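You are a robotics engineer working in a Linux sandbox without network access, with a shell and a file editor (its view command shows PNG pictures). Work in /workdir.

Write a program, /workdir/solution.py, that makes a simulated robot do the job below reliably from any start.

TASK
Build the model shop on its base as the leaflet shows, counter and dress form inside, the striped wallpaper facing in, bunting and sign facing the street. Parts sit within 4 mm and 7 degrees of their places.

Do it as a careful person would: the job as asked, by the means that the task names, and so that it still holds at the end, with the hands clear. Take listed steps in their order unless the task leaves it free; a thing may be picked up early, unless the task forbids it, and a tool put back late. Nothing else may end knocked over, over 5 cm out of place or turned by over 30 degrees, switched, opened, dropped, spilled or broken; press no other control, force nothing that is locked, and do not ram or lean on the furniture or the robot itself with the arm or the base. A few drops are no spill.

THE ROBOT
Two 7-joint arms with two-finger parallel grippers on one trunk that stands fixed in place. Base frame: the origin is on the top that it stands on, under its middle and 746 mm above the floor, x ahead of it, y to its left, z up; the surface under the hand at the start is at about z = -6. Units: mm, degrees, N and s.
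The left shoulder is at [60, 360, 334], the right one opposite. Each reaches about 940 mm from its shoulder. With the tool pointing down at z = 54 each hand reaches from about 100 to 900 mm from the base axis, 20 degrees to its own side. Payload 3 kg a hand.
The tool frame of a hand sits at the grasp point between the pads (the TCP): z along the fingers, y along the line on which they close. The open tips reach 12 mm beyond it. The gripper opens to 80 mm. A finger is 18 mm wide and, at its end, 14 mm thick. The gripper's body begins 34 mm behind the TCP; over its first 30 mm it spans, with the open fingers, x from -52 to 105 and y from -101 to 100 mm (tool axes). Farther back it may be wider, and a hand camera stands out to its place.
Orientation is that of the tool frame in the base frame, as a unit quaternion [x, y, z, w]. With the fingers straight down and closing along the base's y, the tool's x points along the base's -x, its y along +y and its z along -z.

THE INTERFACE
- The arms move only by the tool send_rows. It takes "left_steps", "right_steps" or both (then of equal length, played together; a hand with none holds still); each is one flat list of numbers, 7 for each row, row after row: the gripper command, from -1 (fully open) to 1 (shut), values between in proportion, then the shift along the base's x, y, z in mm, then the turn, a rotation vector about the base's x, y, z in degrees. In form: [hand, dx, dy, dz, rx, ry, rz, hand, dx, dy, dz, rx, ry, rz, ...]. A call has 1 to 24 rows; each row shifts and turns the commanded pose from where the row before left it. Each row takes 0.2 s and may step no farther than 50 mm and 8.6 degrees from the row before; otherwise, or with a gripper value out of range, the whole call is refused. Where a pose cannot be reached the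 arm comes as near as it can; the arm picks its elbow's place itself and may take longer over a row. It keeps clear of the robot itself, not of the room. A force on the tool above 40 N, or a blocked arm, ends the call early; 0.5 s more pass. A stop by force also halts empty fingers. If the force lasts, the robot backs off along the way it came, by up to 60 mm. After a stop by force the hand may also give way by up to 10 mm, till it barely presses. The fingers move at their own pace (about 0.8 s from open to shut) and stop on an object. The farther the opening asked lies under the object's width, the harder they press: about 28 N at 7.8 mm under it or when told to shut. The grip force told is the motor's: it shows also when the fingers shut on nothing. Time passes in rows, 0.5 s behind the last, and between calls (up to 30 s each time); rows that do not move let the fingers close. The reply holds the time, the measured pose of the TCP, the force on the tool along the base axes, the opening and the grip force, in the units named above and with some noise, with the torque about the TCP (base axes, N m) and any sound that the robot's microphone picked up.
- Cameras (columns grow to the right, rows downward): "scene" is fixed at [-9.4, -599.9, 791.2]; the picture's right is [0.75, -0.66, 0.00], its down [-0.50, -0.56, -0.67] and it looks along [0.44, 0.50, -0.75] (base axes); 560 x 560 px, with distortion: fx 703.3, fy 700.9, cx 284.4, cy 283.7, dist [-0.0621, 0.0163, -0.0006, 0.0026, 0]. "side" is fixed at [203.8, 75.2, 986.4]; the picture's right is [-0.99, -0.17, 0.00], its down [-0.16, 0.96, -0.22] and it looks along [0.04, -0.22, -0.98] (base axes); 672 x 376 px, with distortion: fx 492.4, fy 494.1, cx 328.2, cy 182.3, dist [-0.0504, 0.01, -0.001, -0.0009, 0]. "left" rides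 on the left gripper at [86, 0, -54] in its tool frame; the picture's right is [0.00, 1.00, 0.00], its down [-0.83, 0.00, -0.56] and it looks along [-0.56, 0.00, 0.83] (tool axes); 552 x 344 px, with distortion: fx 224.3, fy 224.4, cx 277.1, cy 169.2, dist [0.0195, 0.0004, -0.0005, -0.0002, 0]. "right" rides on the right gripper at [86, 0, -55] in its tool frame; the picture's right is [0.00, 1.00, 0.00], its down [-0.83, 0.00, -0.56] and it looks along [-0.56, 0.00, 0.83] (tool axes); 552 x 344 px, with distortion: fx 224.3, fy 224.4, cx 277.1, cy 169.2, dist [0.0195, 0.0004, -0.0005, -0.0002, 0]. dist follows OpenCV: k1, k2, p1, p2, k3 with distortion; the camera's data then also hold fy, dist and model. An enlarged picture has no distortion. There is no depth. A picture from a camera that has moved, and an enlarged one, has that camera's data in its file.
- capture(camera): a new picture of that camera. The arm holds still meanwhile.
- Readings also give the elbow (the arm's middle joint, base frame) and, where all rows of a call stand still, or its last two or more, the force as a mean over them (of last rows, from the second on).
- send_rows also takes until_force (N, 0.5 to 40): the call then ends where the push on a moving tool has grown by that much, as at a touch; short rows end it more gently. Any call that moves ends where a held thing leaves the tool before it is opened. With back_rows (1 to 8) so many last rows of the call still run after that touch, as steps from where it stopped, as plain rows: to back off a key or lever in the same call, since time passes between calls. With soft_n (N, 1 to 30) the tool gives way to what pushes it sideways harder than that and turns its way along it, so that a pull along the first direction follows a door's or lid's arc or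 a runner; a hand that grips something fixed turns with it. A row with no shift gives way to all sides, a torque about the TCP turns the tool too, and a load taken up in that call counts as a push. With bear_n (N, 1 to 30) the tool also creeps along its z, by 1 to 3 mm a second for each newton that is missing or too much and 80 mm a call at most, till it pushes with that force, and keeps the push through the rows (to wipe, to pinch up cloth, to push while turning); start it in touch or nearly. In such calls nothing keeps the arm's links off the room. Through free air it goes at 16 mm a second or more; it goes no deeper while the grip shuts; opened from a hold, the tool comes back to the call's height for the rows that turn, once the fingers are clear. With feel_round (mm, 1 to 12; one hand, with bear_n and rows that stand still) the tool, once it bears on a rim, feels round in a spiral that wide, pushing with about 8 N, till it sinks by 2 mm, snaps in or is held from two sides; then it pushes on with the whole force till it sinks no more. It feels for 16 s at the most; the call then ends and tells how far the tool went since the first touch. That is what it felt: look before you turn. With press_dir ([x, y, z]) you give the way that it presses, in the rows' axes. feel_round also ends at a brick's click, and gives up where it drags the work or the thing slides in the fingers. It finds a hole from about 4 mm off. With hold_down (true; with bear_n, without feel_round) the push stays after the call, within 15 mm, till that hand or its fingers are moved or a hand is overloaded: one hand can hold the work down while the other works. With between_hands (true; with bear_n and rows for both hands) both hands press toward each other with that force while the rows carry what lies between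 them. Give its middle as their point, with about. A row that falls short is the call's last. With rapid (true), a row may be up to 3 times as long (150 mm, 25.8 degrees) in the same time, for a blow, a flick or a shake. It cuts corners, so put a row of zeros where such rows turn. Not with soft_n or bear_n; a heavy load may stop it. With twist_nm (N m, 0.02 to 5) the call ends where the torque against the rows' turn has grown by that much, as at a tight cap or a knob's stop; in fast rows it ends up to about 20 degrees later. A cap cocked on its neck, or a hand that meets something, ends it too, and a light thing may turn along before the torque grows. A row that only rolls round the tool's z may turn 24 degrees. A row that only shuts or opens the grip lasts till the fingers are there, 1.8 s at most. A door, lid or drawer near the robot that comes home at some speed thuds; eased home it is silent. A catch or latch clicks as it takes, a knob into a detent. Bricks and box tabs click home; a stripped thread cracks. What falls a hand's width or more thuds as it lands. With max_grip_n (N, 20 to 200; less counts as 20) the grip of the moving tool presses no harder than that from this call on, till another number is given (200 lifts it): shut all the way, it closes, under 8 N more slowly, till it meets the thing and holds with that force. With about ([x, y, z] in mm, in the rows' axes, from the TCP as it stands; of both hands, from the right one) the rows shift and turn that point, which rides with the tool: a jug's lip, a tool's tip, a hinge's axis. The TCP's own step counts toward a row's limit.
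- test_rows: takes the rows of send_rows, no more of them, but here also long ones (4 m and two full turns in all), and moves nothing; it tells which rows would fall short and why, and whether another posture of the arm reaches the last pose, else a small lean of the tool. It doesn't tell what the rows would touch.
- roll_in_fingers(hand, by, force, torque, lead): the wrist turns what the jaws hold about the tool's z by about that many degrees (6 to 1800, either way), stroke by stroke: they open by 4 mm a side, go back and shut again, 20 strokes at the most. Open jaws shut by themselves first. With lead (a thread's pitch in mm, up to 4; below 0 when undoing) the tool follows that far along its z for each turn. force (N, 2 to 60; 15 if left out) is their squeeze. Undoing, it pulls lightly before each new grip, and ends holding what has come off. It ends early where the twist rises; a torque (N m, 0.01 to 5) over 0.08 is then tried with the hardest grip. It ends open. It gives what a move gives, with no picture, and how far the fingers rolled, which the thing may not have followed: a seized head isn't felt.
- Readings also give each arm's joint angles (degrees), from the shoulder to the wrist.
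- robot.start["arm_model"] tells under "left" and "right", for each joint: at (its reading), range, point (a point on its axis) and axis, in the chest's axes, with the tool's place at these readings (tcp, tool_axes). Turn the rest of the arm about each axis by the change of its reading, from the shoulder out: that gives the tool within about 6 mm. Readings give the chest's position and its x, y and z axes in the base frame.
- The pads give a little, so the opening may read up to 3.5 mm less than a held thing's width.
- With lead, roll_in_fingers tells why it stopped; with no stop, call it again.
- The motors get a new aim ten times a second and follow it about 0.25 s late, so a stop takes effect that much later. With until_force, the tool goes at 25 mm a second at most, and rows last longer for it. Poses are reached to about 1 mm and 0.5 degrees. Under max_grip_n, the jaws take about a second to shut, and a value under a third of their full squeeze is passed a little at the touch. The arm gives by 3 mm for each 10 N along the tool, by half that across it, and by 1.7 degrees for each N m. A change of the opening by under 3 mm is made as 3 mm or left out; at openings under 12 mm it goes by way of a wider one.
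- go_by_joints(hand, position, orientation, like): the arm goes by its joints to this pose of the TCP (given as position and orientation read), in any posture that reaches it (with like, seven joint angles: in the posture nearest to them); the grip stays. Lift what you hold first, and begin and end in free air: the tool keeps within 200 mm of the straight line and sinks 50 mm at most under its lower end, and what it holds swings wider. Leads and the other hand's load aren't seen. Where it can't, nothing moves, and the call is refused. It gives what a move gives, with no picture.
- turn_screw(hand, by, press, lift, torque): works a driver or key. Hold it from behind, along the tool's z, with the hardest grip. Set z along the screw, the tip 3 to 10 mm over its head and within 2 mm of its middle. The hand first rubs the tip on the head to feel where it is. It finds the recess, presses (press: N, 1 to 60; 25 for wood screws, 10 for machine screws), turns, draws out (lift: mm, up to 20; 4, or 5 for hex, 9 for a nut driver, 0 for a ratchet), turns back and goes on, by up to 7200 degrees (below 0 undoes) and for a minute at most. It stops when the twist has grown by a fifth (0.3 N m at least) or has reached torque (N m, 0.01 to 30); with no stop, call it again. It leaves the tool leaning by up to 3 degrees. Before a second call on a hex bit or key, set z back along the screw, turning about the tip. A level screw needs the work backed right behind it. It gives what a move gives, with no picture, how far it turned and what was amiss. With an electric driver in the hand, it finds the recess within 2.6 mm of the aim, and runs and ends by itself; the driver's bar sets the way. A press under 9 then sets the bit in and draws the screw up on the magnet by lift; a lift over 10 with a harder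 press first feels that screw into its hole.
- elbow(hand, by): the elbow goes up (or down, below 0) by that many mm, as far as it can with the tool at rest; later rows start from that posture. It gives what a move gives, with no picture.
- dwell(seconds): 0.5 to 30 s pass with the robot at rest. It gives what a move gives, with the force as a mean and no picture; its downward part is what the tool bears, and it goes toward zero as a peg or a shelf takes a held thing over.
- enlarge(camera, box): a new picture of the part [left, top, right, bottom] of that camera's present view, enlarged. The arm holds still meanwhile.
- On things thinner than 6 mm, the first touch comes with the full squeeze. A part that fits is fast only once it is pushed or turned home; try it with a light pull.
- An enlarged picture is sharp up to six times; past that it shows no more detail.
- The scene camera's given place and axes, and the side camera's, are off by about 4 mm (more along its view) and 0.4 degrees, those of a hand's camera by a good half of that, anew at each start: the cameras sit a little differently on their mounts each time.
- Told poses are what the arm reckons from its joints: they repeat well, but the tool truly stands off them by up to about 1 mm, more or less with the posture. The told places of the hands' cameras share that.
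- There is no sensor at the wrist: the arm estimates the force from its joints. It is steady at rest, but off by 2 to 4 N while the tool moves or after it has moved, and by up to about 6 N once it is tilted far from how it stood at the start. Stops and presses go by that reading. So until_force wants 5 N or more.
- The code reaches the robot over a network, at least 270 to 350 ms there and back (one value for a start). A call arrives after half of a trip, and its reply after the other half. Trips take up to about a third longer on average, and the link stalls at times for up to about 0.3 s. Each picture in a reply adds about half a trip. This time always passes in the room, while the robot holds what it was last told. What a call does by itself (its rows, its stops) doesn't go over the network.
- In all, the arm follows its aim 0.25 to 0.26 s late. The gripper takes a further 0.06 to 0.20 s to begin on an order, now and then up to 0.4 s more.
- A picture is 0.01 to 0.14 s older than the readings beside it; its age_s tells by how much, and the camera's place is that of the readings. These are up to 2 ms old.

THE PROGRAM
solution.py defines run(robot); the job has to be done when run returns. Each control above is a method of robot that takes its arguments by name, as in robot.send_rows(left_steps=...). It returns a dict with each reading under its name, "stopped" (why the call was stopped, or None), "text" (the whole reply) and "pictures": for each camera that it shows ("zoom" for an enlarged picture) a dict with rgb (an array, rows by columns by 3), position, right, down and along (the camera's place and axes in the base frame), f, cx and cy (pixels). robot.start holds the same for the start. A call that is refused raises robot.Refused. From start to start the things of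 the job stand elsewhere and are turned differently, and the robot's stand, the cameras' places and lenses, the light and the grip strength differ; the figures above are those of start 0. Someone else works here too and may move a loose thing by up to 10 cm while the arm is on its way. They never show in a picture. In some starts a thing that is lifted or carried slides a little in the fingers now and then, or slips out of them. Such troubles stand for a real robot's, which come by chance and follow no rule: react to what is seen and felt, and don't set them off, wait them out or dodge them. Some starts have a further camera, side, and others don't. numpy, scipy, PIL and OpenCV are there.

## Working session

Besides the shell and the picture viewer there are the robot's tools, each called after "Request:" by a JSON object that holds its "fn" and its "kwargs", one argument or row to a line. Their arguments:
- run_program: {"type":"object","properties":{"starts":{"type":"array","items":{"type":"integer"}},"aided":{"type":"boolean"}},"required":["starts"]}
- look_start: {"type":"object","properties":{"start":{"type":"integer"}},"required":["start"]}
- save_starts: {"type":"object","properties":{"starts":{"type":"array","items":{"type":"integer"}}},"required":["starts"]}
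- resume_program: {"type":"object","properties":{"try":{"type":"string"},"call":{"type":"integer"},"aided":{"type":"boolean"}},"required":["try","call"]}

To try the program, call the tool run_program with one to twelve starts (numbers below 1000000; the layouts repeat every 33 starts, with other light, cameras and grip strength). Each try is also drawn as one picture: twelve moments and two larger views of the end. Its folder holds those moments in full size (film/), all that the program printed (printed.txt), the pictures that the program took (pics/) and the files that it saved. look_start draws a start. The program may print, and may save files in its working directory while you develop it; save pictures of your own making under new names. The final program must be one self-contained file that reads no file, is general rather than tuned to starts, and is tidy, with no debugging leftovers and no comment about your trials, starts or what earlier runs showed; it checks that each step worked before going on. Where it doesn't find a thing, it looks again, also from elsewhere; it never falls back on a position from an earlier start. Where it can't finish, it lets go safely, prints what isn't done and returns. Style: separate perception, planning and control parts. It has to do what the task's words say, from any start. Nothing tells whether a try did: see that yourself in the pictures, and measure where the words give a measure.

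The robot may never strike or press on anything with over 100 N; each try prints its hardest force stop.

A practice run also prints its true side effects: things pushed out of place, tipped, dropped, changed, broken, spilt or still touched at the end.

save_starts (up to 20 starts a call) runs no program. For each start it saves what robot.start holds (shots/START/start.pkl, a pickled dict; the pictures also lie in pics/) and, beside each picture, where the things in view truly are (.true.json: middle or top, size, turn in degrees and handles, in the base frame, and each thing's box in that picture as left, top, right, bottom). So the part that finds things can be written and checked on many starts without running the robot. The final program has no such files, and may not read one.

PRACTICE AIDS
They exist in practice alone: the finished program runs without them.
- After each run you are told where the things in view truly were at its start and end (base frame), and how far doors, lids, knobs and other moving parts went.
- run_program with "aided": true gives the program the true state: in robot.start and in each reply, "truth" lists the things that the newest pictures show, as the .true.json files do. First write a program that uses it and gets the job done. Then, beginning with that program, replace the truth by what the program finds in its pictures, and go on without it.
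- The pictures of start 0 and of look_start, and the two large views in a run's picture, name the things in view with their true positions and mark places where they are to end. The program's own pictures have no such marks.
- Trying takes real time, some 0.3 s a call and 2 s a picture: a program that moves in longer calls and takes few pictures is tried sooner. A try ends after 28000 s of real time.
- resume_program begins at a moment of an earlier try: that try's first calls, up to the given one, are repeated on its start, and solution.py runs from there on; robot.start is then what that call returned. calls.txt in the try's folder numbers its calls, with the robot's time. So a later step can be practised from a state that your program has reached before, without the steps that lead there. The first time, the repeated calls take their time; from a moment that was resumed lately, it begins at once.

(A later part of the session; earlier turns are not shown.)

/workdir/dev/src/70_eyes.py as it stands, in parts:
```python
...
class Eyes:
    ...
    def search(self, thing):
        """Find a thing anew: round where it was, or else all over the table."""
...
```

View /workdir/runs/053_start137/film/05_300s.png

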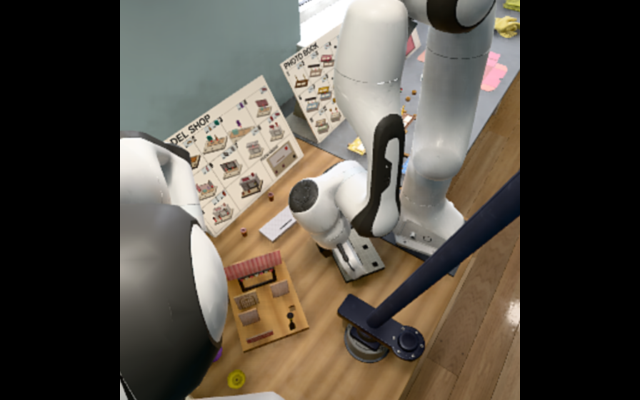

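View /workdir/tmp/m.png

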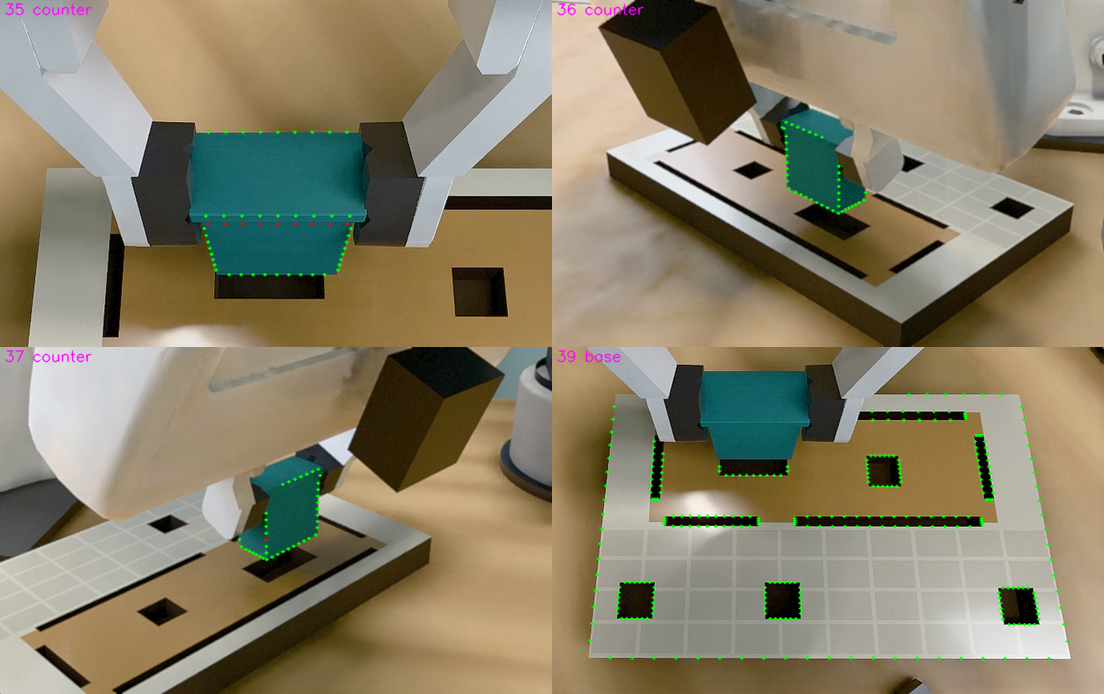

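```bash
cd /workdir && cat > dev/pushes.py <<'E'
import glob,re,sys,collections
S=collections.defaultdict(list)
for f in sorted(glob.glob('/workdir/runs/*/log.txt')):
    r=f.split('/')[-2]
    if int(r[:3])<int(sys.argv[1]): continue
    cur=None
    for l in open(f):
        w=l.split()
        if len(w)>2 and w[1]=='====':
            m=re.match(r'\s*\d+ ==== (.*?) (left|right) [\d.]+ lean (\S+) to (\S+)',l);cur=None
            if m and m[4]!='None': cur=[];S[m[1]].append((r,m[2],round(float(m[3])),cur))
        elif len(w)>2 and w[1]=='shut' and cur is not None: cur.append('w'+str(round(float(w[3]))))
        elif len(w)>2 and w[1]=='pushed' and cur is not None: cur.append(round(float(w[4]),1))
for n,L in S.items():
    c=collections.Counter(sum(not isinstance(x,str) for x in e[3]) for e in L);print(n,sorted(c.items()))
    for e in L:
        if sum(not isinstance(x,str) for x in e[3])>int(sys.argv[2]): print('   ',*e)
E
python3 dev/pushes.py 44 1
```

```text
counter [(0, 5), (1, 16), (2, 16), (3, 2), (4, 1), (5, 1), (6, 1)]
    044_start106 right 30 ['w19', 8.4, 0.5]
    044_start108 left 0 ['w19', 9.3, 2.1]
    044_start109 right 30 ['w17', 8.4, 0.9]
    045_start113 right -22 ['w18', 7.9, 0.2]
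    045_start115 left 12 ['w17', 7.6, -0.1]
    050_start117 left 12 ['w17', 7.9, 0.4]
    050_start118 right -22 ['w34', 8.6, 0.5]
    050_start120 left 0 ['w18', 10.3, 0.1]
    050_start121 left 0 ['w17', 7.4, 0.3]
    051_start123 left -40 ['w19', 7.9, -0.7]
    051_start125 left 0 ['w18', 8.4, 0.6]
    051_start126 left 22 ['w35', 9.2, -0.2]
    051_start127 right 22 ['w18', 9.0, 0.3]
    052_start128 right -12 ['w19', 9.3, 0.5]
    052_start130 left 0 ['w35', 8.8, -0.0]
    052_start131 left 0 ['w17', 7.7, 0.0]
    053_start133 right -12 ['w32', 7.7, 7.1, 0.3]
    053_start135 left 0 ['w18', 7.9, 9.3, 9.0, 10.2, -0.0]
    053_start137 right -22 ['w32', 7.1, 8.1, 8.7, 8.7, 8.0, 8.6]
    053_start137 right -22 [7.5, 8.7, 9.0, 0.2]
    053_start160 right 22 ['w18', 8.0, 7.6, -0.2]
stand [(0, 2), (1, 22), (2, 14)]
    044_start110 right 0 ['w14', 8.3, -0.4]
    045_start106 left 0 ['w15', 7.8, -0.9]
    045_start107 left 0 ['w13', 7.5, -0.7]
    045_start112 left 0 ['w14', 8.8, -0.1]
    045_start114 right 22 ['w14', 7.5, 0.2]
    050_start116 left 0 ['w14', 7.7, -0.5]
    050_start119 left 0 ['w14', 7.4, -0.7]
    050_start120 left 0 ['w14', 8.1, -0.7]
    051_start127 left 12 ['w14', 8.2, -0.1]
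    052_start131 left 0 ['w13', 7.7, -0.3]
    052_start160 left 0 ['w14', 7.8, -0.7]
    053_start134 right -12 ['w14', 8.6, 0.3]
    053_start135 left 0 ['w14', 7.5, -0.8]
    053_start137 left 0 ['w13', 7.5, -0.3]
dress form [(0, 3), (1, 30), (2, 4), (3, 1)]
    044_start108 left 12 ['w19', 15.1, 15.1, -0.0]
    044_start109 left 12 ['w17', 12.9, -0.5]
    045_start113 left 0 ['w18', 13.9, 0.1]
    051_start122 left 0 ['w19', 14.7, 0.5]
    053_start160 left 0 ['w18', 14.5, 0.3]
long wall [(0, 1), (1, 27), (2, 8)]
    045_start112 left 0 ['w4', 6.9, -0.2]
    045_start113 left 0 ['w4', 7.5, 0.2]
    045_start114 left 0 ['w4', 7.2, -0.1]
    050_start117 left 0 ['w4', 7.4, -0.1]
    051_start125 left 12 ['w4', 7.7, -0.0]
    051_start127 left 0 ['w4', 7.2, 0.0]
    053_start133 left -12 ['w4', 7.5, 0.2]
    053_start137 left 0 ['w4', 7.5, -0.2]
left wall [(1, 18), (2, 17)]
    044_start111 right -12 ['w4', 6.9, -0.0]
    045_start113 right 0 ['w4', 7.3, 0.1]
    045_start115 left 0 ['w4', 7.1, -0.2]
    050_start116 right 0 ['w4', 7.4, 0.2]
    050_start118 left 12 ['w4', 7.6, -0.1]
    050_start121 right 0 ['w4', 7.9, -0.1]
    051_start123 left 0 ['w4', 7.5, -0.1]
    051_start124 left -12 ['w4', 7.1, -0.1]
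    051_start127 left 0 ['w4', 8.3, 0.1]
    052_start128 left 0 ['w4', 8.0, 0.1]
    052_start129 left 0 ['w4', 7.8, 0.1]
    052_start130 right 0 ['w4', 8.9, 0.9]
    052_start131 left -22 ['w4', 7.4, 0.1]
    053_start134 right 0 ['w4', 7.3, -0.1]
    053_start135 right -12 ['w4', 7.4, 0.0]
    053_start136 left 0 ['w4', 8.4, 0.0]
    053_start160 left 0 ['w4', 8.1, 0.1]
right wall [(0, 1), (1, 25), (2, 9), (3, 1)]
    045_start107 left 0 ['w4', 6.9, 0.1]
    050_start117 left 0 ['w4', 7.9, 0.2]
    050_start118 left 0 ['w4', 6.9, 7.1, -0.1]
    050_start119 right -12 ['w4', 7.5, 0.2]
    051_start127 left 12 ['w4', 7.7, 0.1]
    052_start131 left 0 ['w4', 7.0, 0.5]
    052_start132 left 12 ['w4', 7.7, -0.3]
    053_start133 left 0 ['w4', 6.9, -0.7]
    053_start137 left 0 ['w4', 7.2, -0.3]
    053_start160 left 12 ['w4', 8.3, -0.0]
window [(0, 3), (1, 24), (2, 9), (3, 2)]
    044_start109 left 0 ['w4', 7.1, -0.1]
    045_start112 right 0 ['w4', 7.7, 2.9, -0.0]
    045_start115 left 0 ['w4', 7.0, 0.4]
    050_start117 left 1 [7.2, -0.0]
    050_start119 right 12 ['w4', 7.3, 7.7, 0.2]
    051_start125 left 7 [7.2, -0.3]
    051_start126 left 0 ['w4', 7.4, -0.4]
    052_start129 left 0 ['w4', 7.8, 0.4]
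    052_start130 left 0 ['w4', 7.8, -0.2]
    053_start133 left 0 ['w4', 7.5, 0.1]
    053_start137 left 0 ['w4', 7.3, -0.0]
gate [(0, 2), (1, 25), (2, 10)]
    044_start109 left 0 ['w4', 7.6, -0.0]
    045_start114 right 0 ['w4', 8.0, 0.1]
    050_start116 left 0 ['w4', 7.2, -0.2]
    050_start117 left 0 ['w4', 6.7, 0.0]
    052_start128 left 0 ['w4', 8.1, -0.0]
    052_start129 left 0 ['w4', 7.4, 0.1]
    052_start132 left 0 ['w4', 9.2, -0.1]
    053_start136 left 0 ['w4', 8.4, 0.1]
    053_start137 left 0 ['w4', 7.2, 0.1]
    053_start160 left 0 [8.7, 0.8]
roof [(1, 35)]
chimney [(0, 1), (1, 22), (2, 13)]
    044_start108 right -12 ['w17', 7.8, -0.6]
    044_start109 left 22 ['w15', 8.4, -0.3]
    044_start110 right -12 ['w16', 8.7, 0.3]
    045_start106 left 30 ['w17', 8.3, -0.2]
    045_start107 right -22 ['w15', 8.2, 0.0]
    050_start116 right -22 ['w16', 8.5, 0.2]
    050_start118 right 0 ['w16', 7.6, -0.5]
    050_start120 left 12 ['w16', 7.8, -0.0]
    051_start125 left 22 ['w16', 9.1, -0.1]
    052_start132 left 22 ['w17', 8.7, -0.2]
    052_start160 left 12 ['w16', 8.4, -0.4]
    053_start134 left -12 ['w16', 8.1, -0.2]
    053_start135 left 0 ['w16', 7.5, -0.5]
sign [(1, 27), (2, 8), (3, 1)]
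    044_start107 right -22 ['w4', 8.2, 1.1]
    045_start106 right 0 ['w4', 8.7, 8.5]
    045_start107 right -22 ['w4', 7.8, 8.5, 0.4]
    050_start119 right -12 ['w4', 7.5, 0.4]
    050_start120 left 0 ['w4', 7.3, -0.2]
    050_start121 right 0 ['w4', 7.0, -0.0]
    051_start122 left 0 ['w4', 7.8, -0.2]
    052_start130 right 12 ['w4', 7.7, -0.0]
    053_start136 left 0 ['w4', 7.6, -0.2]
lamp [(0, 2), (1, 24), (2, 4), (3, 6), (6, 1)]
    044_start109 left 12 ['w15', 10.1, 8.8, -0.1]
    045_start112 left 0 ['w16', 10.4, 10.3, 0.3]
    050_start119 right 0 ['w16', 9.9, 9.3, 8.7, 10.0, 8.4, 1.1]
    050_start120 left 0 ['w16', 9.2, 1.1]
    050_start121 left 0 ['w15', 9.3, 8.9, 0.1]
    051_start126 left 0 ['w16', 9.4, 1.4]
    051_start127 left 0 [11.6, 11.8, 0.2]
    052_start132 left 0 ['w17', 11.1, 8.1, 0.3]
    053_start133 left -1 [10.2, 1.3]
    053_start135 left 0 ['w16', 10.4, 1.5]
    053_start160 left 0 ['w16', 10.1, 8.8, 0.0]
left pot [(0, 2), (1, 14), (2, 20), (3, 1)]
    044_start107 left 30 ['w17', 8.5, 0.1]
    044_start108 left 30 ['w19', 10.1, 2.6, 0.2]
    044_start110 right 30 ['w19', 8.7, 0.2]
    044_start111 left -12 ['w17', 7.5, 0.1]
    045_start106 left 40 ['w19', 8.8, 0.2]
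    045_start107 right 30 ['w17', 8.6, 0.3]
    045_start113 left 30 ['w18', 7.4, -0.2]
    045_start115 right 30 ['w17', 8.6, 0.1]
    050_start117 left 30 ['w17', 7.5, 0.1]
    050_start118 right 30 ['w18', 7.4, -0.1]
    050_start119 left 30 ['w17', 8.5, -0.3]
    050_start120 left 30 ['w18', 8.1, -0.5]
    050_start121 right 30 ['w17', 7.3, -0.2]
    051_start123 left 30 ['w19', 7.9, -0.2]
    051_start125 left 30 ['w18', 7.7, -0.4]
    052_start128 left 30 ['w19', 8.6, -0.6]
    052_start129 left 30 ['w18', 8.5, -0.3]
    052_start130 right 40 ['w19', 9.0, 0.6]
    052_start132 left 30 ['w19', 7.6, -0.2]
    053_start136 left 30 ['w19', 8.2, -0.6]
    053_start160 right 30 ['w18', 8.3, -0.6]
middle pot [(0, 2), (1, 14), (2, 19), (3, 2)]
    044_start107 left 30 ['w17', 7.6, 0.2]
    044_start108 right 30 ['w19', 8.8, 7.5, -0.7]
    044_start110 left 30 ['w19', 7.4, -0.3]
    045_start106 left 30 ['w19', 7.9, -0.8]
    045_start107 left 30 ['w17', 7.0, -0.8]
    045_start112 left 30 ['w18', 8.9, -0.3]
    045_start114 left 30 ['w18', 7.9, -0.3]
    045_start115 right 30 ['w17', 7.6, -0.2]
    050_start116 right 30 ['w18', 7.2, -0.3]
    050_start117 right 30 ['w17', 7.4, 0.1]
    050_start119 left 30 ['w17', 8.9, 0.2]
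    050_start120 right 30 ['w18', 7.5, -0.7]
    050_start121 left 30 ['w17', 7.4, -0.3]
    051_start127 right 30 ['w18', 8.9, -0.3]
    052_start131 right 30 ['w17', 7.0, -0.1]
    052_start160 right 30 ['w18', 7.1, 7.3, -1.1]
    053_start134 right 30 ['w18', 9.1, -0.1]
    053_start135 left 30 ['w18', 8.6, -0.2]
    053_start136 left 30 ['w19', 8.9, 0.2]
    053_start137 left 30 ['w17', 7.8, -0.2]
    053_start160 right 30 ['w18', 7.5, -0.7]
```

```bash
cd /workdir && cp solution.py tmp/sol_log.py && cat > solution.py <<'E'
import numpy as np
def run(robot):
    r=robot.start
    def say(t): print(t,r['right_position'],r['right_contact_force'],r['right_wrist_torque'],r['right_width'],(r.get('stopped') or '')[:110])
    say('start');print(r['text'][:900])
    for k in range(14):
        r=robot.send_rows(right_steps=[1,0,0,-0.7,0,0,0]+[1,0,0,0,0,0,0]*2);say(k)
        if abs(r['right_contact_force'][2])>24: break
E
grep -n "" runs/053_start137/calls.txt | sed -n '105,118p'
```

```text
105:105 241.4 s enlarge
106:106 241.9 s enlarge
107:107 243.3 s send_rows
108:108 245.3 s send_rows
109:109 247.1 s send_rows
110:110 247.4 s enlarge
111:111 248.0 s enlarge
112:112 249.9 s send_rows
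113:113 254.2 s send_rows
114:114 256.0 s send_rows
115:115 256.3 s enlarge
116:116 256.9 s enlarge
117:117 257.4 s enlarge
118:118 260.9 s go_by_joints
```

Request:
{"fn": "resume_program", "kwargs": {
  "try": "053_start137",
  "call": 178
}}

```text
start 137: the program ran to its end; ended at 375 s after 14 calls; force stops 0; side effects: shop counter is still touched; picture: runs/054_start137/film.png
truly, at the start (base frame, mm): shop base middle [162.0, -187.0, 1.0], turned -33.0 degrees; shop counter middle [283.0, -472.0, 10.0], turned 9.0 degrees; dress form stand middle [365.0, -284.0, 15.0], turned 15.0 degrees; dress form middle [267.0, -363.0, 10.0], turned -152.0 degrees; long shop wall middle [323.0, 19.0, 37.0], turned -124.0 degrees; short shop wall middle [241.0, 126.0, 37.0], turned -124.0 degrees; short shop wall middle [228.0, 31.0, 37.0], turned -124.0 degrees; gate panel middle [273.0, 98.0, 37.0], turned -124.0 degrees; window panel middle [288.0, 43.0, 37.0], turned -124.0 degrees; shop roof middle [364.0, -155.0, 3.0], turned -97.0 degrees; shop sign middle [200.0, 143.0, 15.0], turned -124.0 degrees; chimney middle [311.0, -393.0, 10.0], turned -81.0 degrees; rose pot middle [451.0, -198.0, 9.0], turned 103.0 degrees; rose pot middle [430.0, -56.0, 9.0], turned 30.0 degrees; street lamp middle [157.0, 79.0, 40.0], turned -124.0 degrees; shop leaflet middle [579.0, -205.0, 123.0], turned -91.0 degrees
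truly, at the end (base frame, mm): shop base middle [163.0, -186.0, 1.0], turned -33.0 degrees; shop counter middle [153.0, -149.0, 15.0], turned 147.0 degrees; dress form stand middle [365.0, -284.0, 15.0], turned 15.0 degrees; long shop wall middle [323.0, 19.0, 37.0], turned -124.0 degrees; short shop wall middle [241.0, 126.0, 37.0], turned -124.0 degrees; short shop wall middle [228.0, 31.0, 37.0], turned -124.0 degrees; gate panel middle [273.0, 98.0, 37.0], turned -124.0 degrees; window panel middle [288.0, 43.0, 37.0], turned -124.0 degrees; shop roof middle [364.0, -155.0, 3.0], turned -97.0 degrees; shop sign middle [200.0, 143.0, 15.0], turned -124.0 degrees; rose pot middle [451.0, -198.0, 9.0], turned 103.0 degrees; rose pot middle [430.0, -56.0, 9.0], turned 30.0 degrees; street lamp middle [157.0, 79.0, 40.0], turned -124.0 degrees; wall rack middle [252.0, 67.0, 1.0], turned -124.0 degrees; large petal cup middle [271.0, 230.0, 1.0], turned -173.0 degrees; rose leaflet middle [625.0, 380.0, 123.0], turned -90.0 degrees
start [153.8, -147.8, 34.6] [1.7, -0.2, 0.9] [0.14, 0.09, -0.04] 31.3 stopped in row 6 (right hand): the force on the tool changed by as much as was asked; the commanded pose now l
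time: 354.9
left_position: [411.3, 359.6, 414.9]
left_orientation: [0.387, 0.922, -0.002, 0.004]
left_contact_force: [1.3, -0.2, -0.7]
left_wrist_torque: [0.14, 0.03, 0.18]
left_width: 80.0
left_gripper_force: 0.2
left_joint angles: [1.4, -38.2, -1.2, 142.1, -0.4, 75.8, -45.1]
left_elbow: [-71.0, 364.8, 632.9]
right_position: [153.8, -147.8, 34.6]
right_orientation: [-0.466, 0.863, -0.092, -0.171]
right_contact_force: [1.7, -0.2, 0.9]
right_wrist_torque: [0.14, 0.09, -0.04]
right_width: 31.3
right_gripper_force: 38.1
right_joint angles: [2.5, 13.8, 52.3, 168.3, -24.0, 28.1, 23.0]
right_elbow: [181.9, -289.1, 629.1]
right joints allow a turn about the tool's z of: [110.0, -80.0]
chest position: [0.2, -0.2, 334.1]
chest axes: [[1.0, 0.0, 0.0], [0.0, 1.0, 0.0], [0.0, 0.0, 1.0]]
stopped in row 6 (right hand): the force on the tool changed by as much as was asked; the commanded pose now lies 
0 [153.8, -147.8, 34.6] [1.8, -0.2, 0.8] [0.15, 0.09, -0.03] 31.3 
1 [153.5, -147.7, 33.7] [1.9, -0.7, 0.6] [0.16, 0.11, -0.05] 31.3 
2 [153.5, -147.7, 33.7] [1.9, -0.6, 0.6] [0.19, 0.1, -0.07] 31.3 
3 [153.7, -147.7, 32.4] [0.0, 0.0, 0.9] [0.1, 0.09, -0.03] 31.3 
4 [153.7, -147.8, 31.3] [0.7, -0.2, 1.5] [0.23, 0.12, 0.03] 31.3 
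5 [153.7, -147.9, 31.3] [0.7, -0.3, 1.5] [0.23, 0.12, 0.01] 31.3 
6 [153.9, -147.8, 30.3] [1.1, 0.0, 1.3] [0.22, 0.21, -0.03] 31.3 
7 [153.6, -147.8, 29.3] [0.7, -0.3, 1.3] [0.19, 0.17, -0.02] 31.3 
8 [153.6, -147.8, 29.3] [0.7, -0.4, 1.3] [0.2, 0.19, -0.02] 31.3 
9 [153.8, -147.8, 28.3] [0.2, 0.1, 0.5] [0.04, 0.09, 0.02] 31.3 
10 [153.8, -147.9, 27.4] [1.2, -1.4, 2.0] [0.23, 0.07, -0.03] 31.3 
11 [153.9, -147.9, 27.4] [1.4, -1.0, 2.1] [0.19, 0.11, -0.03] 31.3 
12 [153.9, -147.9, 27.3] [0.6, -1.6, 7.6] [0.16, 0.06, -0.05] 31.3 
13 [154.0, -147.7, 27.3] [-0.3, -2.5, 13.7] [0.16, 0.06, -0.06] 31.3
```

```bash
cd /workdir && cat > solution.py <<'E'
import numpy as np,re
def run(robot):
    r=robot.send_rows(right_steps=[1,0,0,-1,0,0,0]*12,until_force=6);print(r['stopped'],r['right_position'])
    for step,f in ((1.2,12),(0.6,12),(1,6),(2.5,12),(5,12)):
        out=[]
        for k in range(8):
            r=robot.send_rows(right_steps=[1,0,0,(32+.13*k-r['right_position'][2])/3,0,0,0]*3)
            r=robot.send_rows(right_steps=[1,0,0,-step,0,0,0]*int(11/step),until_force=f)
            s=r['stopped'] or '';m=re.search(r'at (\d+) N',s);n=re.search(r'row (\d+)',s)
            out.append(f"{n and n[1]}:{r['right_position'][2]}/{r['right_contact_force'][2]:.0f}"+(f' !{m[1]}' if m else ''))
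        print(step,f,*out)
E
```

```text
(no output)
```

Request:
{"fn": "resume_program", "kwargs": {
  "try": "053_start137",
  "call": 178
}}

```text
start 137: the program ran to its end; ended at 504 s after 81 calls; force stops 32, the hardest at 168 N; side effects: shop counter is still touched; picture: runs/055_start137/film.png
truly, at the start (base frame, mm): shop base middle [162.0, -187.0, 1.0], turned -33.0 degrees; shop counter middle [283.0, -472.0, 10.0], turned 9.0 degrees; dress form stand middle [365.0, -284.0, 15.0], turned 15.0 degrees; dress form middle [267.0, -363.0, 10.0], turned -152.0 degrees; long shop wall middle [323.0, 19.0, 37.0], turned -124.0 degrees; short shop wall middle [241.0, 126.0, 37.0], turned -124.0 degrees; short shop wall middle [228.0, 31.0, 37.0], turned -124.0 degrees; gate panel middle [273.0, 98.0, 37.0], turned -124.0 degrees; window panel middle [288.0, 43.0, 37.0], turned -124.0 degrees; shop roof middle [364.0, -155.0, 3.0], turned -97.0 degrees; shop sign middle [200.0, 143.0, 15.0], turned -124.0 degrees; chimney middle [311.0, -393.0, 10.0], turned -81.0 degrees; rose pot middle [451.0, -198.0, 9.0], turned 103.0 degrees; rose pot middle [430.0, -56.0, 9.0], turned 30.0 degrees; street lamp middle [157.0, 79.0, 40.0], turned -124.0 degrees; shop leaflet middle [579.0, -205.0, 123.0], turned -91.0 degrees
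truly, at the end (base frame, mm): shop base middle [162.0, -183.0, 1.0], turned -33.0 degrees; shop counter middle [152.0, -146.0, 15.0], turned 147.0 degrees; dress form stand middle [365.0, -284.0, 15.0], turned 15.0 degrees; dress form middle [267.0, -363.0, 10.0], turned -152.0 degrees; long shop wall middle [323.0, 19.0, 37.0], turned -124.0 degrees; short shop wall middle [241.0, 126.0, 37.0], turned -124.0 degrees; short shop wall middle [228.0, 31.0, 37.0], turned -124.0 degrees; gate panel middle [273.0, 98.0, 37.0], turned -124.0 degrees; window panel middle [288.0, 43.0, 37.0], turned -124.0 degrees; shop roof middle [364.0, -155.0, 3.0], turned -97.0 degrees; shop sign middle [200.0, 143.0, 15.0], turned -124.0 degrees; chimney middle [311.0, -393.0, 10.0], turned -81.0 degrees; rose pot middle [451.0, -198.0, 9.0], turned 103.0 degrees; rose pot middle [430.0, -56.0, 9.0], turned 30.0 degrees; street lamp middle [157.0, 79.0, 40.0], turned -124.0 degrees; wall rack middle [252.0, 67.0, 1.0], turned -124.0 degrees
stopped in row 11 (right hand): the force on the tool changed by as much as was asked; the commanded pose now lies on the row's line, as far along as the tool got [154.0, -147.5, 27.5]
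1.2 12 7:27.1/1 !40 7:28.0/0 !107 2:26.9/0 !107 7:26.9/1 !40 6:27.0/2 !93 3:27.0/1 !52 7:27.2/1 !168 7:27.0/2 !54
0.6 12 10:26.8/0 !73 11:26.6/2 !40 12:26.5/1 !86 12:27.0/-1 !51 11:26.8/0 !82 12:26.7/0 !40 5:26.9/1 12:26.7/1 !63
1 6 8:26.8/0 !40 8:27.1/-0 !40 8:26.8/1 !40 8:26.9/-1 2:26.5/0 8:27.0/-2 !121 2:26.6/1 10:27.0/1 !79
2.5 12 4:26.6/2 4:26.6/1 4:26.6/2 4:26.6/2 4:26.6/1 4:26.5/2 !86 4:26.9/2 4:27.5/1
5 12 2:27.5/0 2:26.9/0 !94 2:27.0/-2 !70 2:26.5/-0 !43 2:27.8/1 2:26.5/1 !53 2:26.5/1 !40 2:26.6/1 !108
```

```bash
cd /workdir && cat > solution.py <<'E'
import numpy as np,re,cv2
def run(robot):
    R={'r':robot.start}
    def go(rows,**k):
        R['r']=robot.send_rows(right_steps=[float(x) for x in rows],**k);m=re.search(r'at (\d+) N',R['r']['stopped'] or '');return m and m[1]
    z=lambda:R['r']['right_position'][2]
    def trial(tag,top,n=5):
        out=[]
        for k in range(n):
            m=go([1,0,0,-1,0,0,0]*12,until_force=6);out.append(f"{z()}"+(f' !{m}' if m else ''))
            if m: break
            if k<n-1 and (m:=go([1,0,0,(top+.13*k-z())/3,0,0,0]*3)): out.append('up !'+m);break
        print(tag,R['r']['right_width'],R['r']['right_gripper_force'],*out)
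    def regrip(dz,**k):
        go([0,0,0,0,0,0,0]*3);go([0,0,0,dz/3,0,0,0]*3);m=go([1,0,0,0,0,0,0]*5,**k)
        top=z()+5;m2=go([1,0,0,5/3,0,0,0]*3);print('  regrip',m,m2);return top
    go([1,0,0,0,0,0,0]*4,max_grip_n=20);trial('grip 20',32)
    trial('regrip same, 20',regrip(0))
    trial('regrip -3, 20',regrip(-3))
    trial('regrip -3, full',regrip(0,max_grip_n=200))
E
```

```text
(no output)
```

Request:
{"fn": "resume_program", "kwargs": {
  "try": "053_start137",
  "call": 178
}}

```text
start 137: the program ran to its end; ended at 421 s after 34 calls; force stops 3, the hardest at 53 N; side effects: shop counter is still touched; picture: runs/056_start137/film.png
truly, at the start (base frame, mm): shop base middle [162.0, -187.0, 1.0], turned -33.0 degrees; shop counter middle [283.0, -472.0, 10.0], turned 9.0 degrees; dress form stand middle [365.0, -284.0, 15.0], turned 15.0 degrees; dress form middle [267.0, -363.0, 10.0], turned -152.0 degrees; long shop wall middle [323.0, 19.0, 37.0], turned -124.0 degrees; short shop wall middle [241.0, 126.0, 37.0], turned -124.0 degrees; short shop wall middle [228.0, 31.0, 37.0], turned -124.0 degrees; gate panel middle [273.0, 98.0, 37.0], turned -124.0 degrees; window panel middle [288.0, 43.0, 37.0], turned -124.0 degrees; shop roof middle [364.0, -155.0, 3.0], turned -97.0 degrees; shop sign middle [200.0, 143.0, 15.0], turned -124.0 degrees; chimney middle [311.0, -393.0, 10.0], turned -81.0 degrees; rose pot middle [451.0, -198.0, 9.0], turned 103.0 degrees; rose pot middle [430.0, -56.0, 9.0], turned 30.0 degrees; street lamp middle [157.0, 79.0, 40.0], turned -124.0 degrees; shop leaflet middle [579.0, -205.0, 123.0], turned -91.0 degrees
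truly, at the end (base frame, mm): shop base middle [163.0, -185.0, 1.0], turned -33.0 degrees; shop counter middle [153.0, -149.0, 15.0], turned 147.0 degrees; dress form stand middle [365.0, -284.0, 15.0], turned 15.0 degrees; dress form middle [267.0, -363.0, 10.0], turned -152.0 degrees; long shop wall middle [323.0, 19.0, 37.0], turned -124.0 degrees; short shop wall middle [241.0, 126.0, 37.0], turned -124.0 degrees; short shop wall middle [228.0, 31.0, 37.0], turned -124.0 degrees; gate panel middle [273.0, 98.0, 37.0], turned -124.0 degrees; window panel middle [288.0, 43.0, 37.0], turned -124.0 degrees; shop roof middle [364.0, -155.0, 3.0], turned -97.0 degrees; shop sign middle [200.0, 143.0, 15.0], turned -124.0 degrees; chimney middle [311.0, -393.0, 10.0], turned -81.0 degrees; rose pot middle [451.0, -198.0, 9.0], turned 103.0 degrees; rose pot middle [430.0, -56.0, 9.0], turned 30.0 degrees; street lamp middle [157.0, 79.0, 40.0], turned -124.0 degrees; wall rack middle [252.0, 67.0, 1.0], turned -124.0 degrees
grip 20 31.6 20.3 27.5 27.0 27.4 26.9 !47
  regrip None None
regrip same, 20 31.9 18.6 28.2 up !53
  regrip None None
regrip -3, 20 32.2 18.5 23.6 23.4 23.3 23.3 23.5
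  regrip None None
regrip -3, full 32.2 38.2 26.0 23.0 !40
```

```bash
cd /workdir && cat dev/src/40_kin.py | sed -n 1,95p; sed -n '70,150p' dev/src/45_space.py
```

```text
# =============================================================================
# Planning: the arms
# =============================================================================

MIRROR = np.diag([1.0, -1.0, 1.0, 1.0])
LINKS = [pose(x=a, rx=twist) @ pose(z=d) for a, d, twist in [
    (0, 334, 0), (0, 0, -90), (0, 316, 90), (82.5, 0, 90), (-82.5, 384, -90), (0, 0, 90), (88, 0, 90)]]
FLANGE_TO_TCP = pose(z=207, rz=180)
PEDESTAL = np.array([60.0, -360.0, 0.0])
JOINT_SIGN = np.array([1, 1, 1, -1, 1, -1, 1])
JOINT_ZERO = np.array([0, 0, 0, 0, 0, 180, 0])
JOINT_LOW = np.array([-164, -99, -164, 6, -164, -33, -209])
JOINT_HIGH = np.array([164, 99, 164, 174, 164, 179, 119])

# Balls (x, y, z, radius) that cover each link; 8 is the hand, in the tool frame.
LINK_BALLS = {
    0: [(0, 0, 30, 58), (0, 0, 105, 60), (-80, 0, 45, 70)],
    1: [(0, -75, 0, 55), (0, -30, 0, 58), (0, 0, -120, 60), (0, 0, -170, 57), (0, -25, -65, 58)],
    2: [(0, 0, 30, 58), (0, 0, 75, 55), (0, -120, 0, 60), (0, -170, 0, 58), (0, -65, 25, 58)],
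    3: [(0, 0, -60, 55), (0, 0, -100, 58), (82, 60, 0, 52), (82, 20, 0, 54), (40, 30, -35, 55)],
    4: [(0, 0, 20, 54), (0, 0, 60, 52), (-82, 95, 0, 58), (-82, 60, 0, 55), (-40, 35, 30, 55)],
    5: [(0, 35, 0, 50), (0, 80, 0, 48), (0, 0, -220, 56), (0, 35, -175, 46), (0, 70, -135, 34),
        (0, 85, -95, 34), (0, 90, -50, 38)],
    6: [(0, 0, 5, 48), (45, 10, 0, 48), (88, 35, 0, 46), (88, -10, 0, 46)],
    8: [(0, 0, -130, 46), (0, -55, -122, 30), (0, 55, -122, 30), (86, 0, -56, 24), (55, 0, -75, 12),
        (-36, 0, -67, 24), (0, 0, -8, 14)] + [(0, y, z, 25) for y in (-77, -38, 0, 38, 77) for z in (-55, -80)],
}
BALL_LINK = np.array([link for link, balls in LINK_BALLS.items() for _ in balls])
BALL_PLACE = np.array([[*ball[:3], 1] for balls in LINK_BALLS.values() for ball in balls], float)
BALL_RADIUS = np.array([ball[3] for balls in LINK_BALLS.values() for ball in balls], float)
# The mast between the arms, which leans back.
POST_BALLS = np.array([(-0.3 * (z - 100), 0, z, 32) for z in range(185, 900, 45)], float)
# The zones round the feet of the arms and of the mast, out of which the robot keeps its hands.
KEEP_OFF = np.array([(60, y, z, radius) for y in (-360, 360)
                     for z, radius in ((25, 95), (65, 103), (95, 103), (125, 103), (165, 90), (210, 78))]
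                    + [(0, 0, z, radius) for z, radius in ((15, 50), (50, 42), (80, 40), (110, 40), (145, 32))], float)


def link_frames(hand, joints):
    """Frames 0 to 7 and the tool frame, for any array of postures."""
    angles = np.radians(JOINT_SIGN * np.asarray(joints, float) + JOINT_ZERO)
    T = np.broadcast_to(pose(*PEDESTAL), angles.shape[:-1] + (4, 4))
    frames = [T]
    for k, link in enumerate(LINKS):
        spin = np.zeros(T.shape)
        spin[..., 0, 0] = spin[..., 1, 1] = np.cos(angles[..., k])
        spin[..., 1, 0] = np.sin(angles[..., k])
        spin[..., 0, 1] = -spin[..., 1, 0]
        spin[..., 2, 2] = spin[..., 3, 3] = 1
        T = T @ link @ spin
        frames.append(T)
    frames = np.stack(frames + [T @ FLANGE_TO_TCP], -3)
    return MIRROR @ frames if hand == "left" else frames


def tool_pose(hand, joints):
    T = link_frames(hand, joints)[..., 8, :, :]
    return T @ MIRROR if hand == "left" else T


def arm_balls(hand, joints):
    return dot(link_frames(hand, joints)[..., BALL_LINK, :3, :], BALL_PLACE[:, None, :])


def postures(hand, T, wrist_angles=np.arange(-204.0, 119.0, 6.0)):
    """All postures within the joint limits that put the tool at T, one row each."""
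    flange = (MIRROR @ T @ MIRROR if hand == "left" else T) @ inverse(FLANGE_TO_TCP)
    q7, bend, flip = (g.ravel() for g in np.meshgrid(np.radians(wrist_angles), [1, -1], [1, -1]))
    c7, s7 = np.cos(q7)[:, None], np.sin(q7)[:, None]
    x6, y6 = c7 * flange[:3, 0] - s7 * flange[:3, 1], -flange[:3, 2]
    reach = flange[:3, 3] - 88 * x6 - PEDESTAL - 334 * UP
    upper, fore = np.hypot(316, 82.5), np.hypot(384, 82.5)
    with np.errstate(invalid="ignore", divide="ignore"):
        q4 = (-np.arctan2(82.5, 316) - np.arctan2(82.5, 384)
              - np.arccos((dot(reach, reach) - upper ** 2 - fore ** 2) / (2 * upper * fore)))
        c4, s4 = np.cos(q4)[:, None], np.sin(q4)[:, None]
        across, along = 316 * s4 + 82.5 * c4 - 82.5, 316 * c4 - 82.5 * s4 + 384
        u, v = dot(reach, x6), reach @ y6
        q6 = np.arctan2(u, v) + bend * np.arccos(along[:, 0] / np.hypot(u, v))
        c6, s6 = np.cos(q6)[:, None], np.sin(q6)[:, None]
        z5, x5 = s6 * x6 + c6 * y6, c6 * x6 - s6 * y6
        x4 = (reach - along * z5) / across
        q5 = np.arctan2(-dot(x5, np.cross(x4, z5)), dot(x5, x4))
        z3, x3 = s4 * x4 + c4 * z5, c4 * x4 - s4 * z5
        q1, q2 = np.arctan2(flip * z3[:, 1], flip * z3[:, 0]), flip * np.arccos(np.clip(z3[:, 2], -1, 1))
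        x2 = np.stack([np.cos(q2) * np.cos(q1), np.cos(q2) * np.sin(q1), -np.sin(q2)], -1)
        q3 = np.arctan2(np.cos(q1) * x3[:, 1] - np.sin(q1) * x3[:, 0], dot(x3, x2))
        joints = (np.degrees(np.stack([q1, q2, q3, q4, q5, q6, q7], -1)) - JOINT_ZERO) * JOINT_SIGN
        joints[:, 5] = wrap(joints[:, 5] - 73) + 73
        return joints[((joints > JOINT_LOW) & (joints < JOINT_HIGH)).all(1)]


    def __init__(self, hand, obstacles, other_joints, bare, load=None):
        self.hand, self.obstacles, self.bare, self.load = hand, obstacles, bare, load
        self.other = arm_balls(OTHER[hand], other_joints)

    def arm_gap(self, joints):
        """Room that postures leave beyond the margins to the robot itself and to the things."""
        balls = arm_balls(self.hand, joints)
        outer, inner = BALL_LINK >= 5, (BALL_LINK == 1) | (BALL_LINK == 2)
        free, links = balls[..., BALL_LINK >= 2, :], balls[..., MOVING_BALLS, :]
        radii = BALL_RADIUS[BALL_LINK >= 2]
        return np.min([
            ball_gap(balls[..., outer, :], BALL_RADIUS[outer], balls[..., inner, :], BALL_RADIUS[inner]) - 22,
            ball_gap(free, radii, self.other[BALL_LINK > 0], BALL_RADIUS[BALL_LINK > 0]) - 24,
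            ball_gap(free, radii, POST_BALLS[:, :3], POST_BALLS[:, 3]) - 12,
            3 * keep_off_gap(self.bare, tool_pose(self.hand, joints)),
            (self.obstacles.distances(links).min(-1) - BALL_RADIUS[MOVING_BALLS]).min(-1) - 25], 0)

    def gap(self, joints, margin=25.0):
        """The same for the arm together with its hand and load."""
        T = tool_pose(self.hand, joints)
        gaps = [self.arm_gap(joints), tool_gap(self.obstacles, self.bare, T) - margin]
        if self.load:
            robot = np.concatenate([self.other, POST_BALLS[:, :3]])
            radii = np.concatenate([BALL_RADIUS, POST_BALLS[:, 3]])
            gaps += [(self.load.distances(seen_from(T, robot))[..., 0] - radii).min(-1) - margin,
                     tool_gap(self.obstacles + COLUMNS, self.load, T) - margin]
        return np.min(gaps, 0)

    def best_posture(self, poses, near=None):
        """(cost, posture at the first pose) to run through the poses in straight lines, or None."""
        chain = starts = postures(self.hand, poses[0])
        costs = np.zeros(len(starts))
        for T in poses:
            if not len(starts) or not len(options := postures(self.hand, T)):
                return None
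            steps = travel(chain[:, None], options)
            chain = options[steps.argmin(1)]
            costs = np.maximum(costs, strain(chain))
            keep = (steps.min(1) < 75) & (costs < 9)
            starts, chain, costs = starts[keep], chain[keep], costs[keep]
            gaps = self.arm_gap(chain)
            costs = np.maximum(costs, strain(chain) + (np.maximum(25 - gaps, 0) / 15) ** 2)
            starts, chain, costs = starts[gaps > 0], chain[gaps > 0], costs[gaps > 0]
        if not len(starts):
            return None
        if near is not None:
            costs = costs + travel(starts, near) / 500
        return costs.min(), starts[costs.argmin()]

    def route(self, start, goal, seed=0):
        """Postures that lead from start to goal in straight joint moves, or None; a load is kept near the work."""
        least = min(0.0, self.gap(np.array([start, goal])).min() - 1)

        def passes(a, b):
            return self.gap(np.linspace(a, b, int(travel(a, b) / 4) + 2)).min() >= least

        if passes(start, goal):
            return [goal]
        random = np.random.default_rng(seed)
        reached = [[], []]
        for spread in (15, 25, 40, 40, 60, 60):
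            vias = start + random.uniform(size=(150, 1)) * (goal - start) + random.normal(0, spread, (150, 7))
            vias = np.clip(vias, JOINT_LOW + 25, JOINT_HIGH - 15)
            places = tool_pose(self.hand, vias)[:, :3, 3]
            detours = travel(vias, start) + travel(vias, goal) + bool(self.load) * norm(places - (*WORK_MIDDLE, 0))
            free = (self.gap(vias) > 10) & (places[:, 0] > -50) & (places[:, 2] > 180)
            for via in vias[free][np.argsort(detours[free])][:25]:
                ends = [passes(start, via), passes(via, goal)]
                if all(ends):
                    return [via, goal]
                if any(ends):
                    reached[ends.index(True)].append(via)
        for a, b in sorted(itertools.product(*reached), key=lambda pair: travel(*pair))[:100]:
            if passes(a, b):
                return [a, b, goal]
        return None
```

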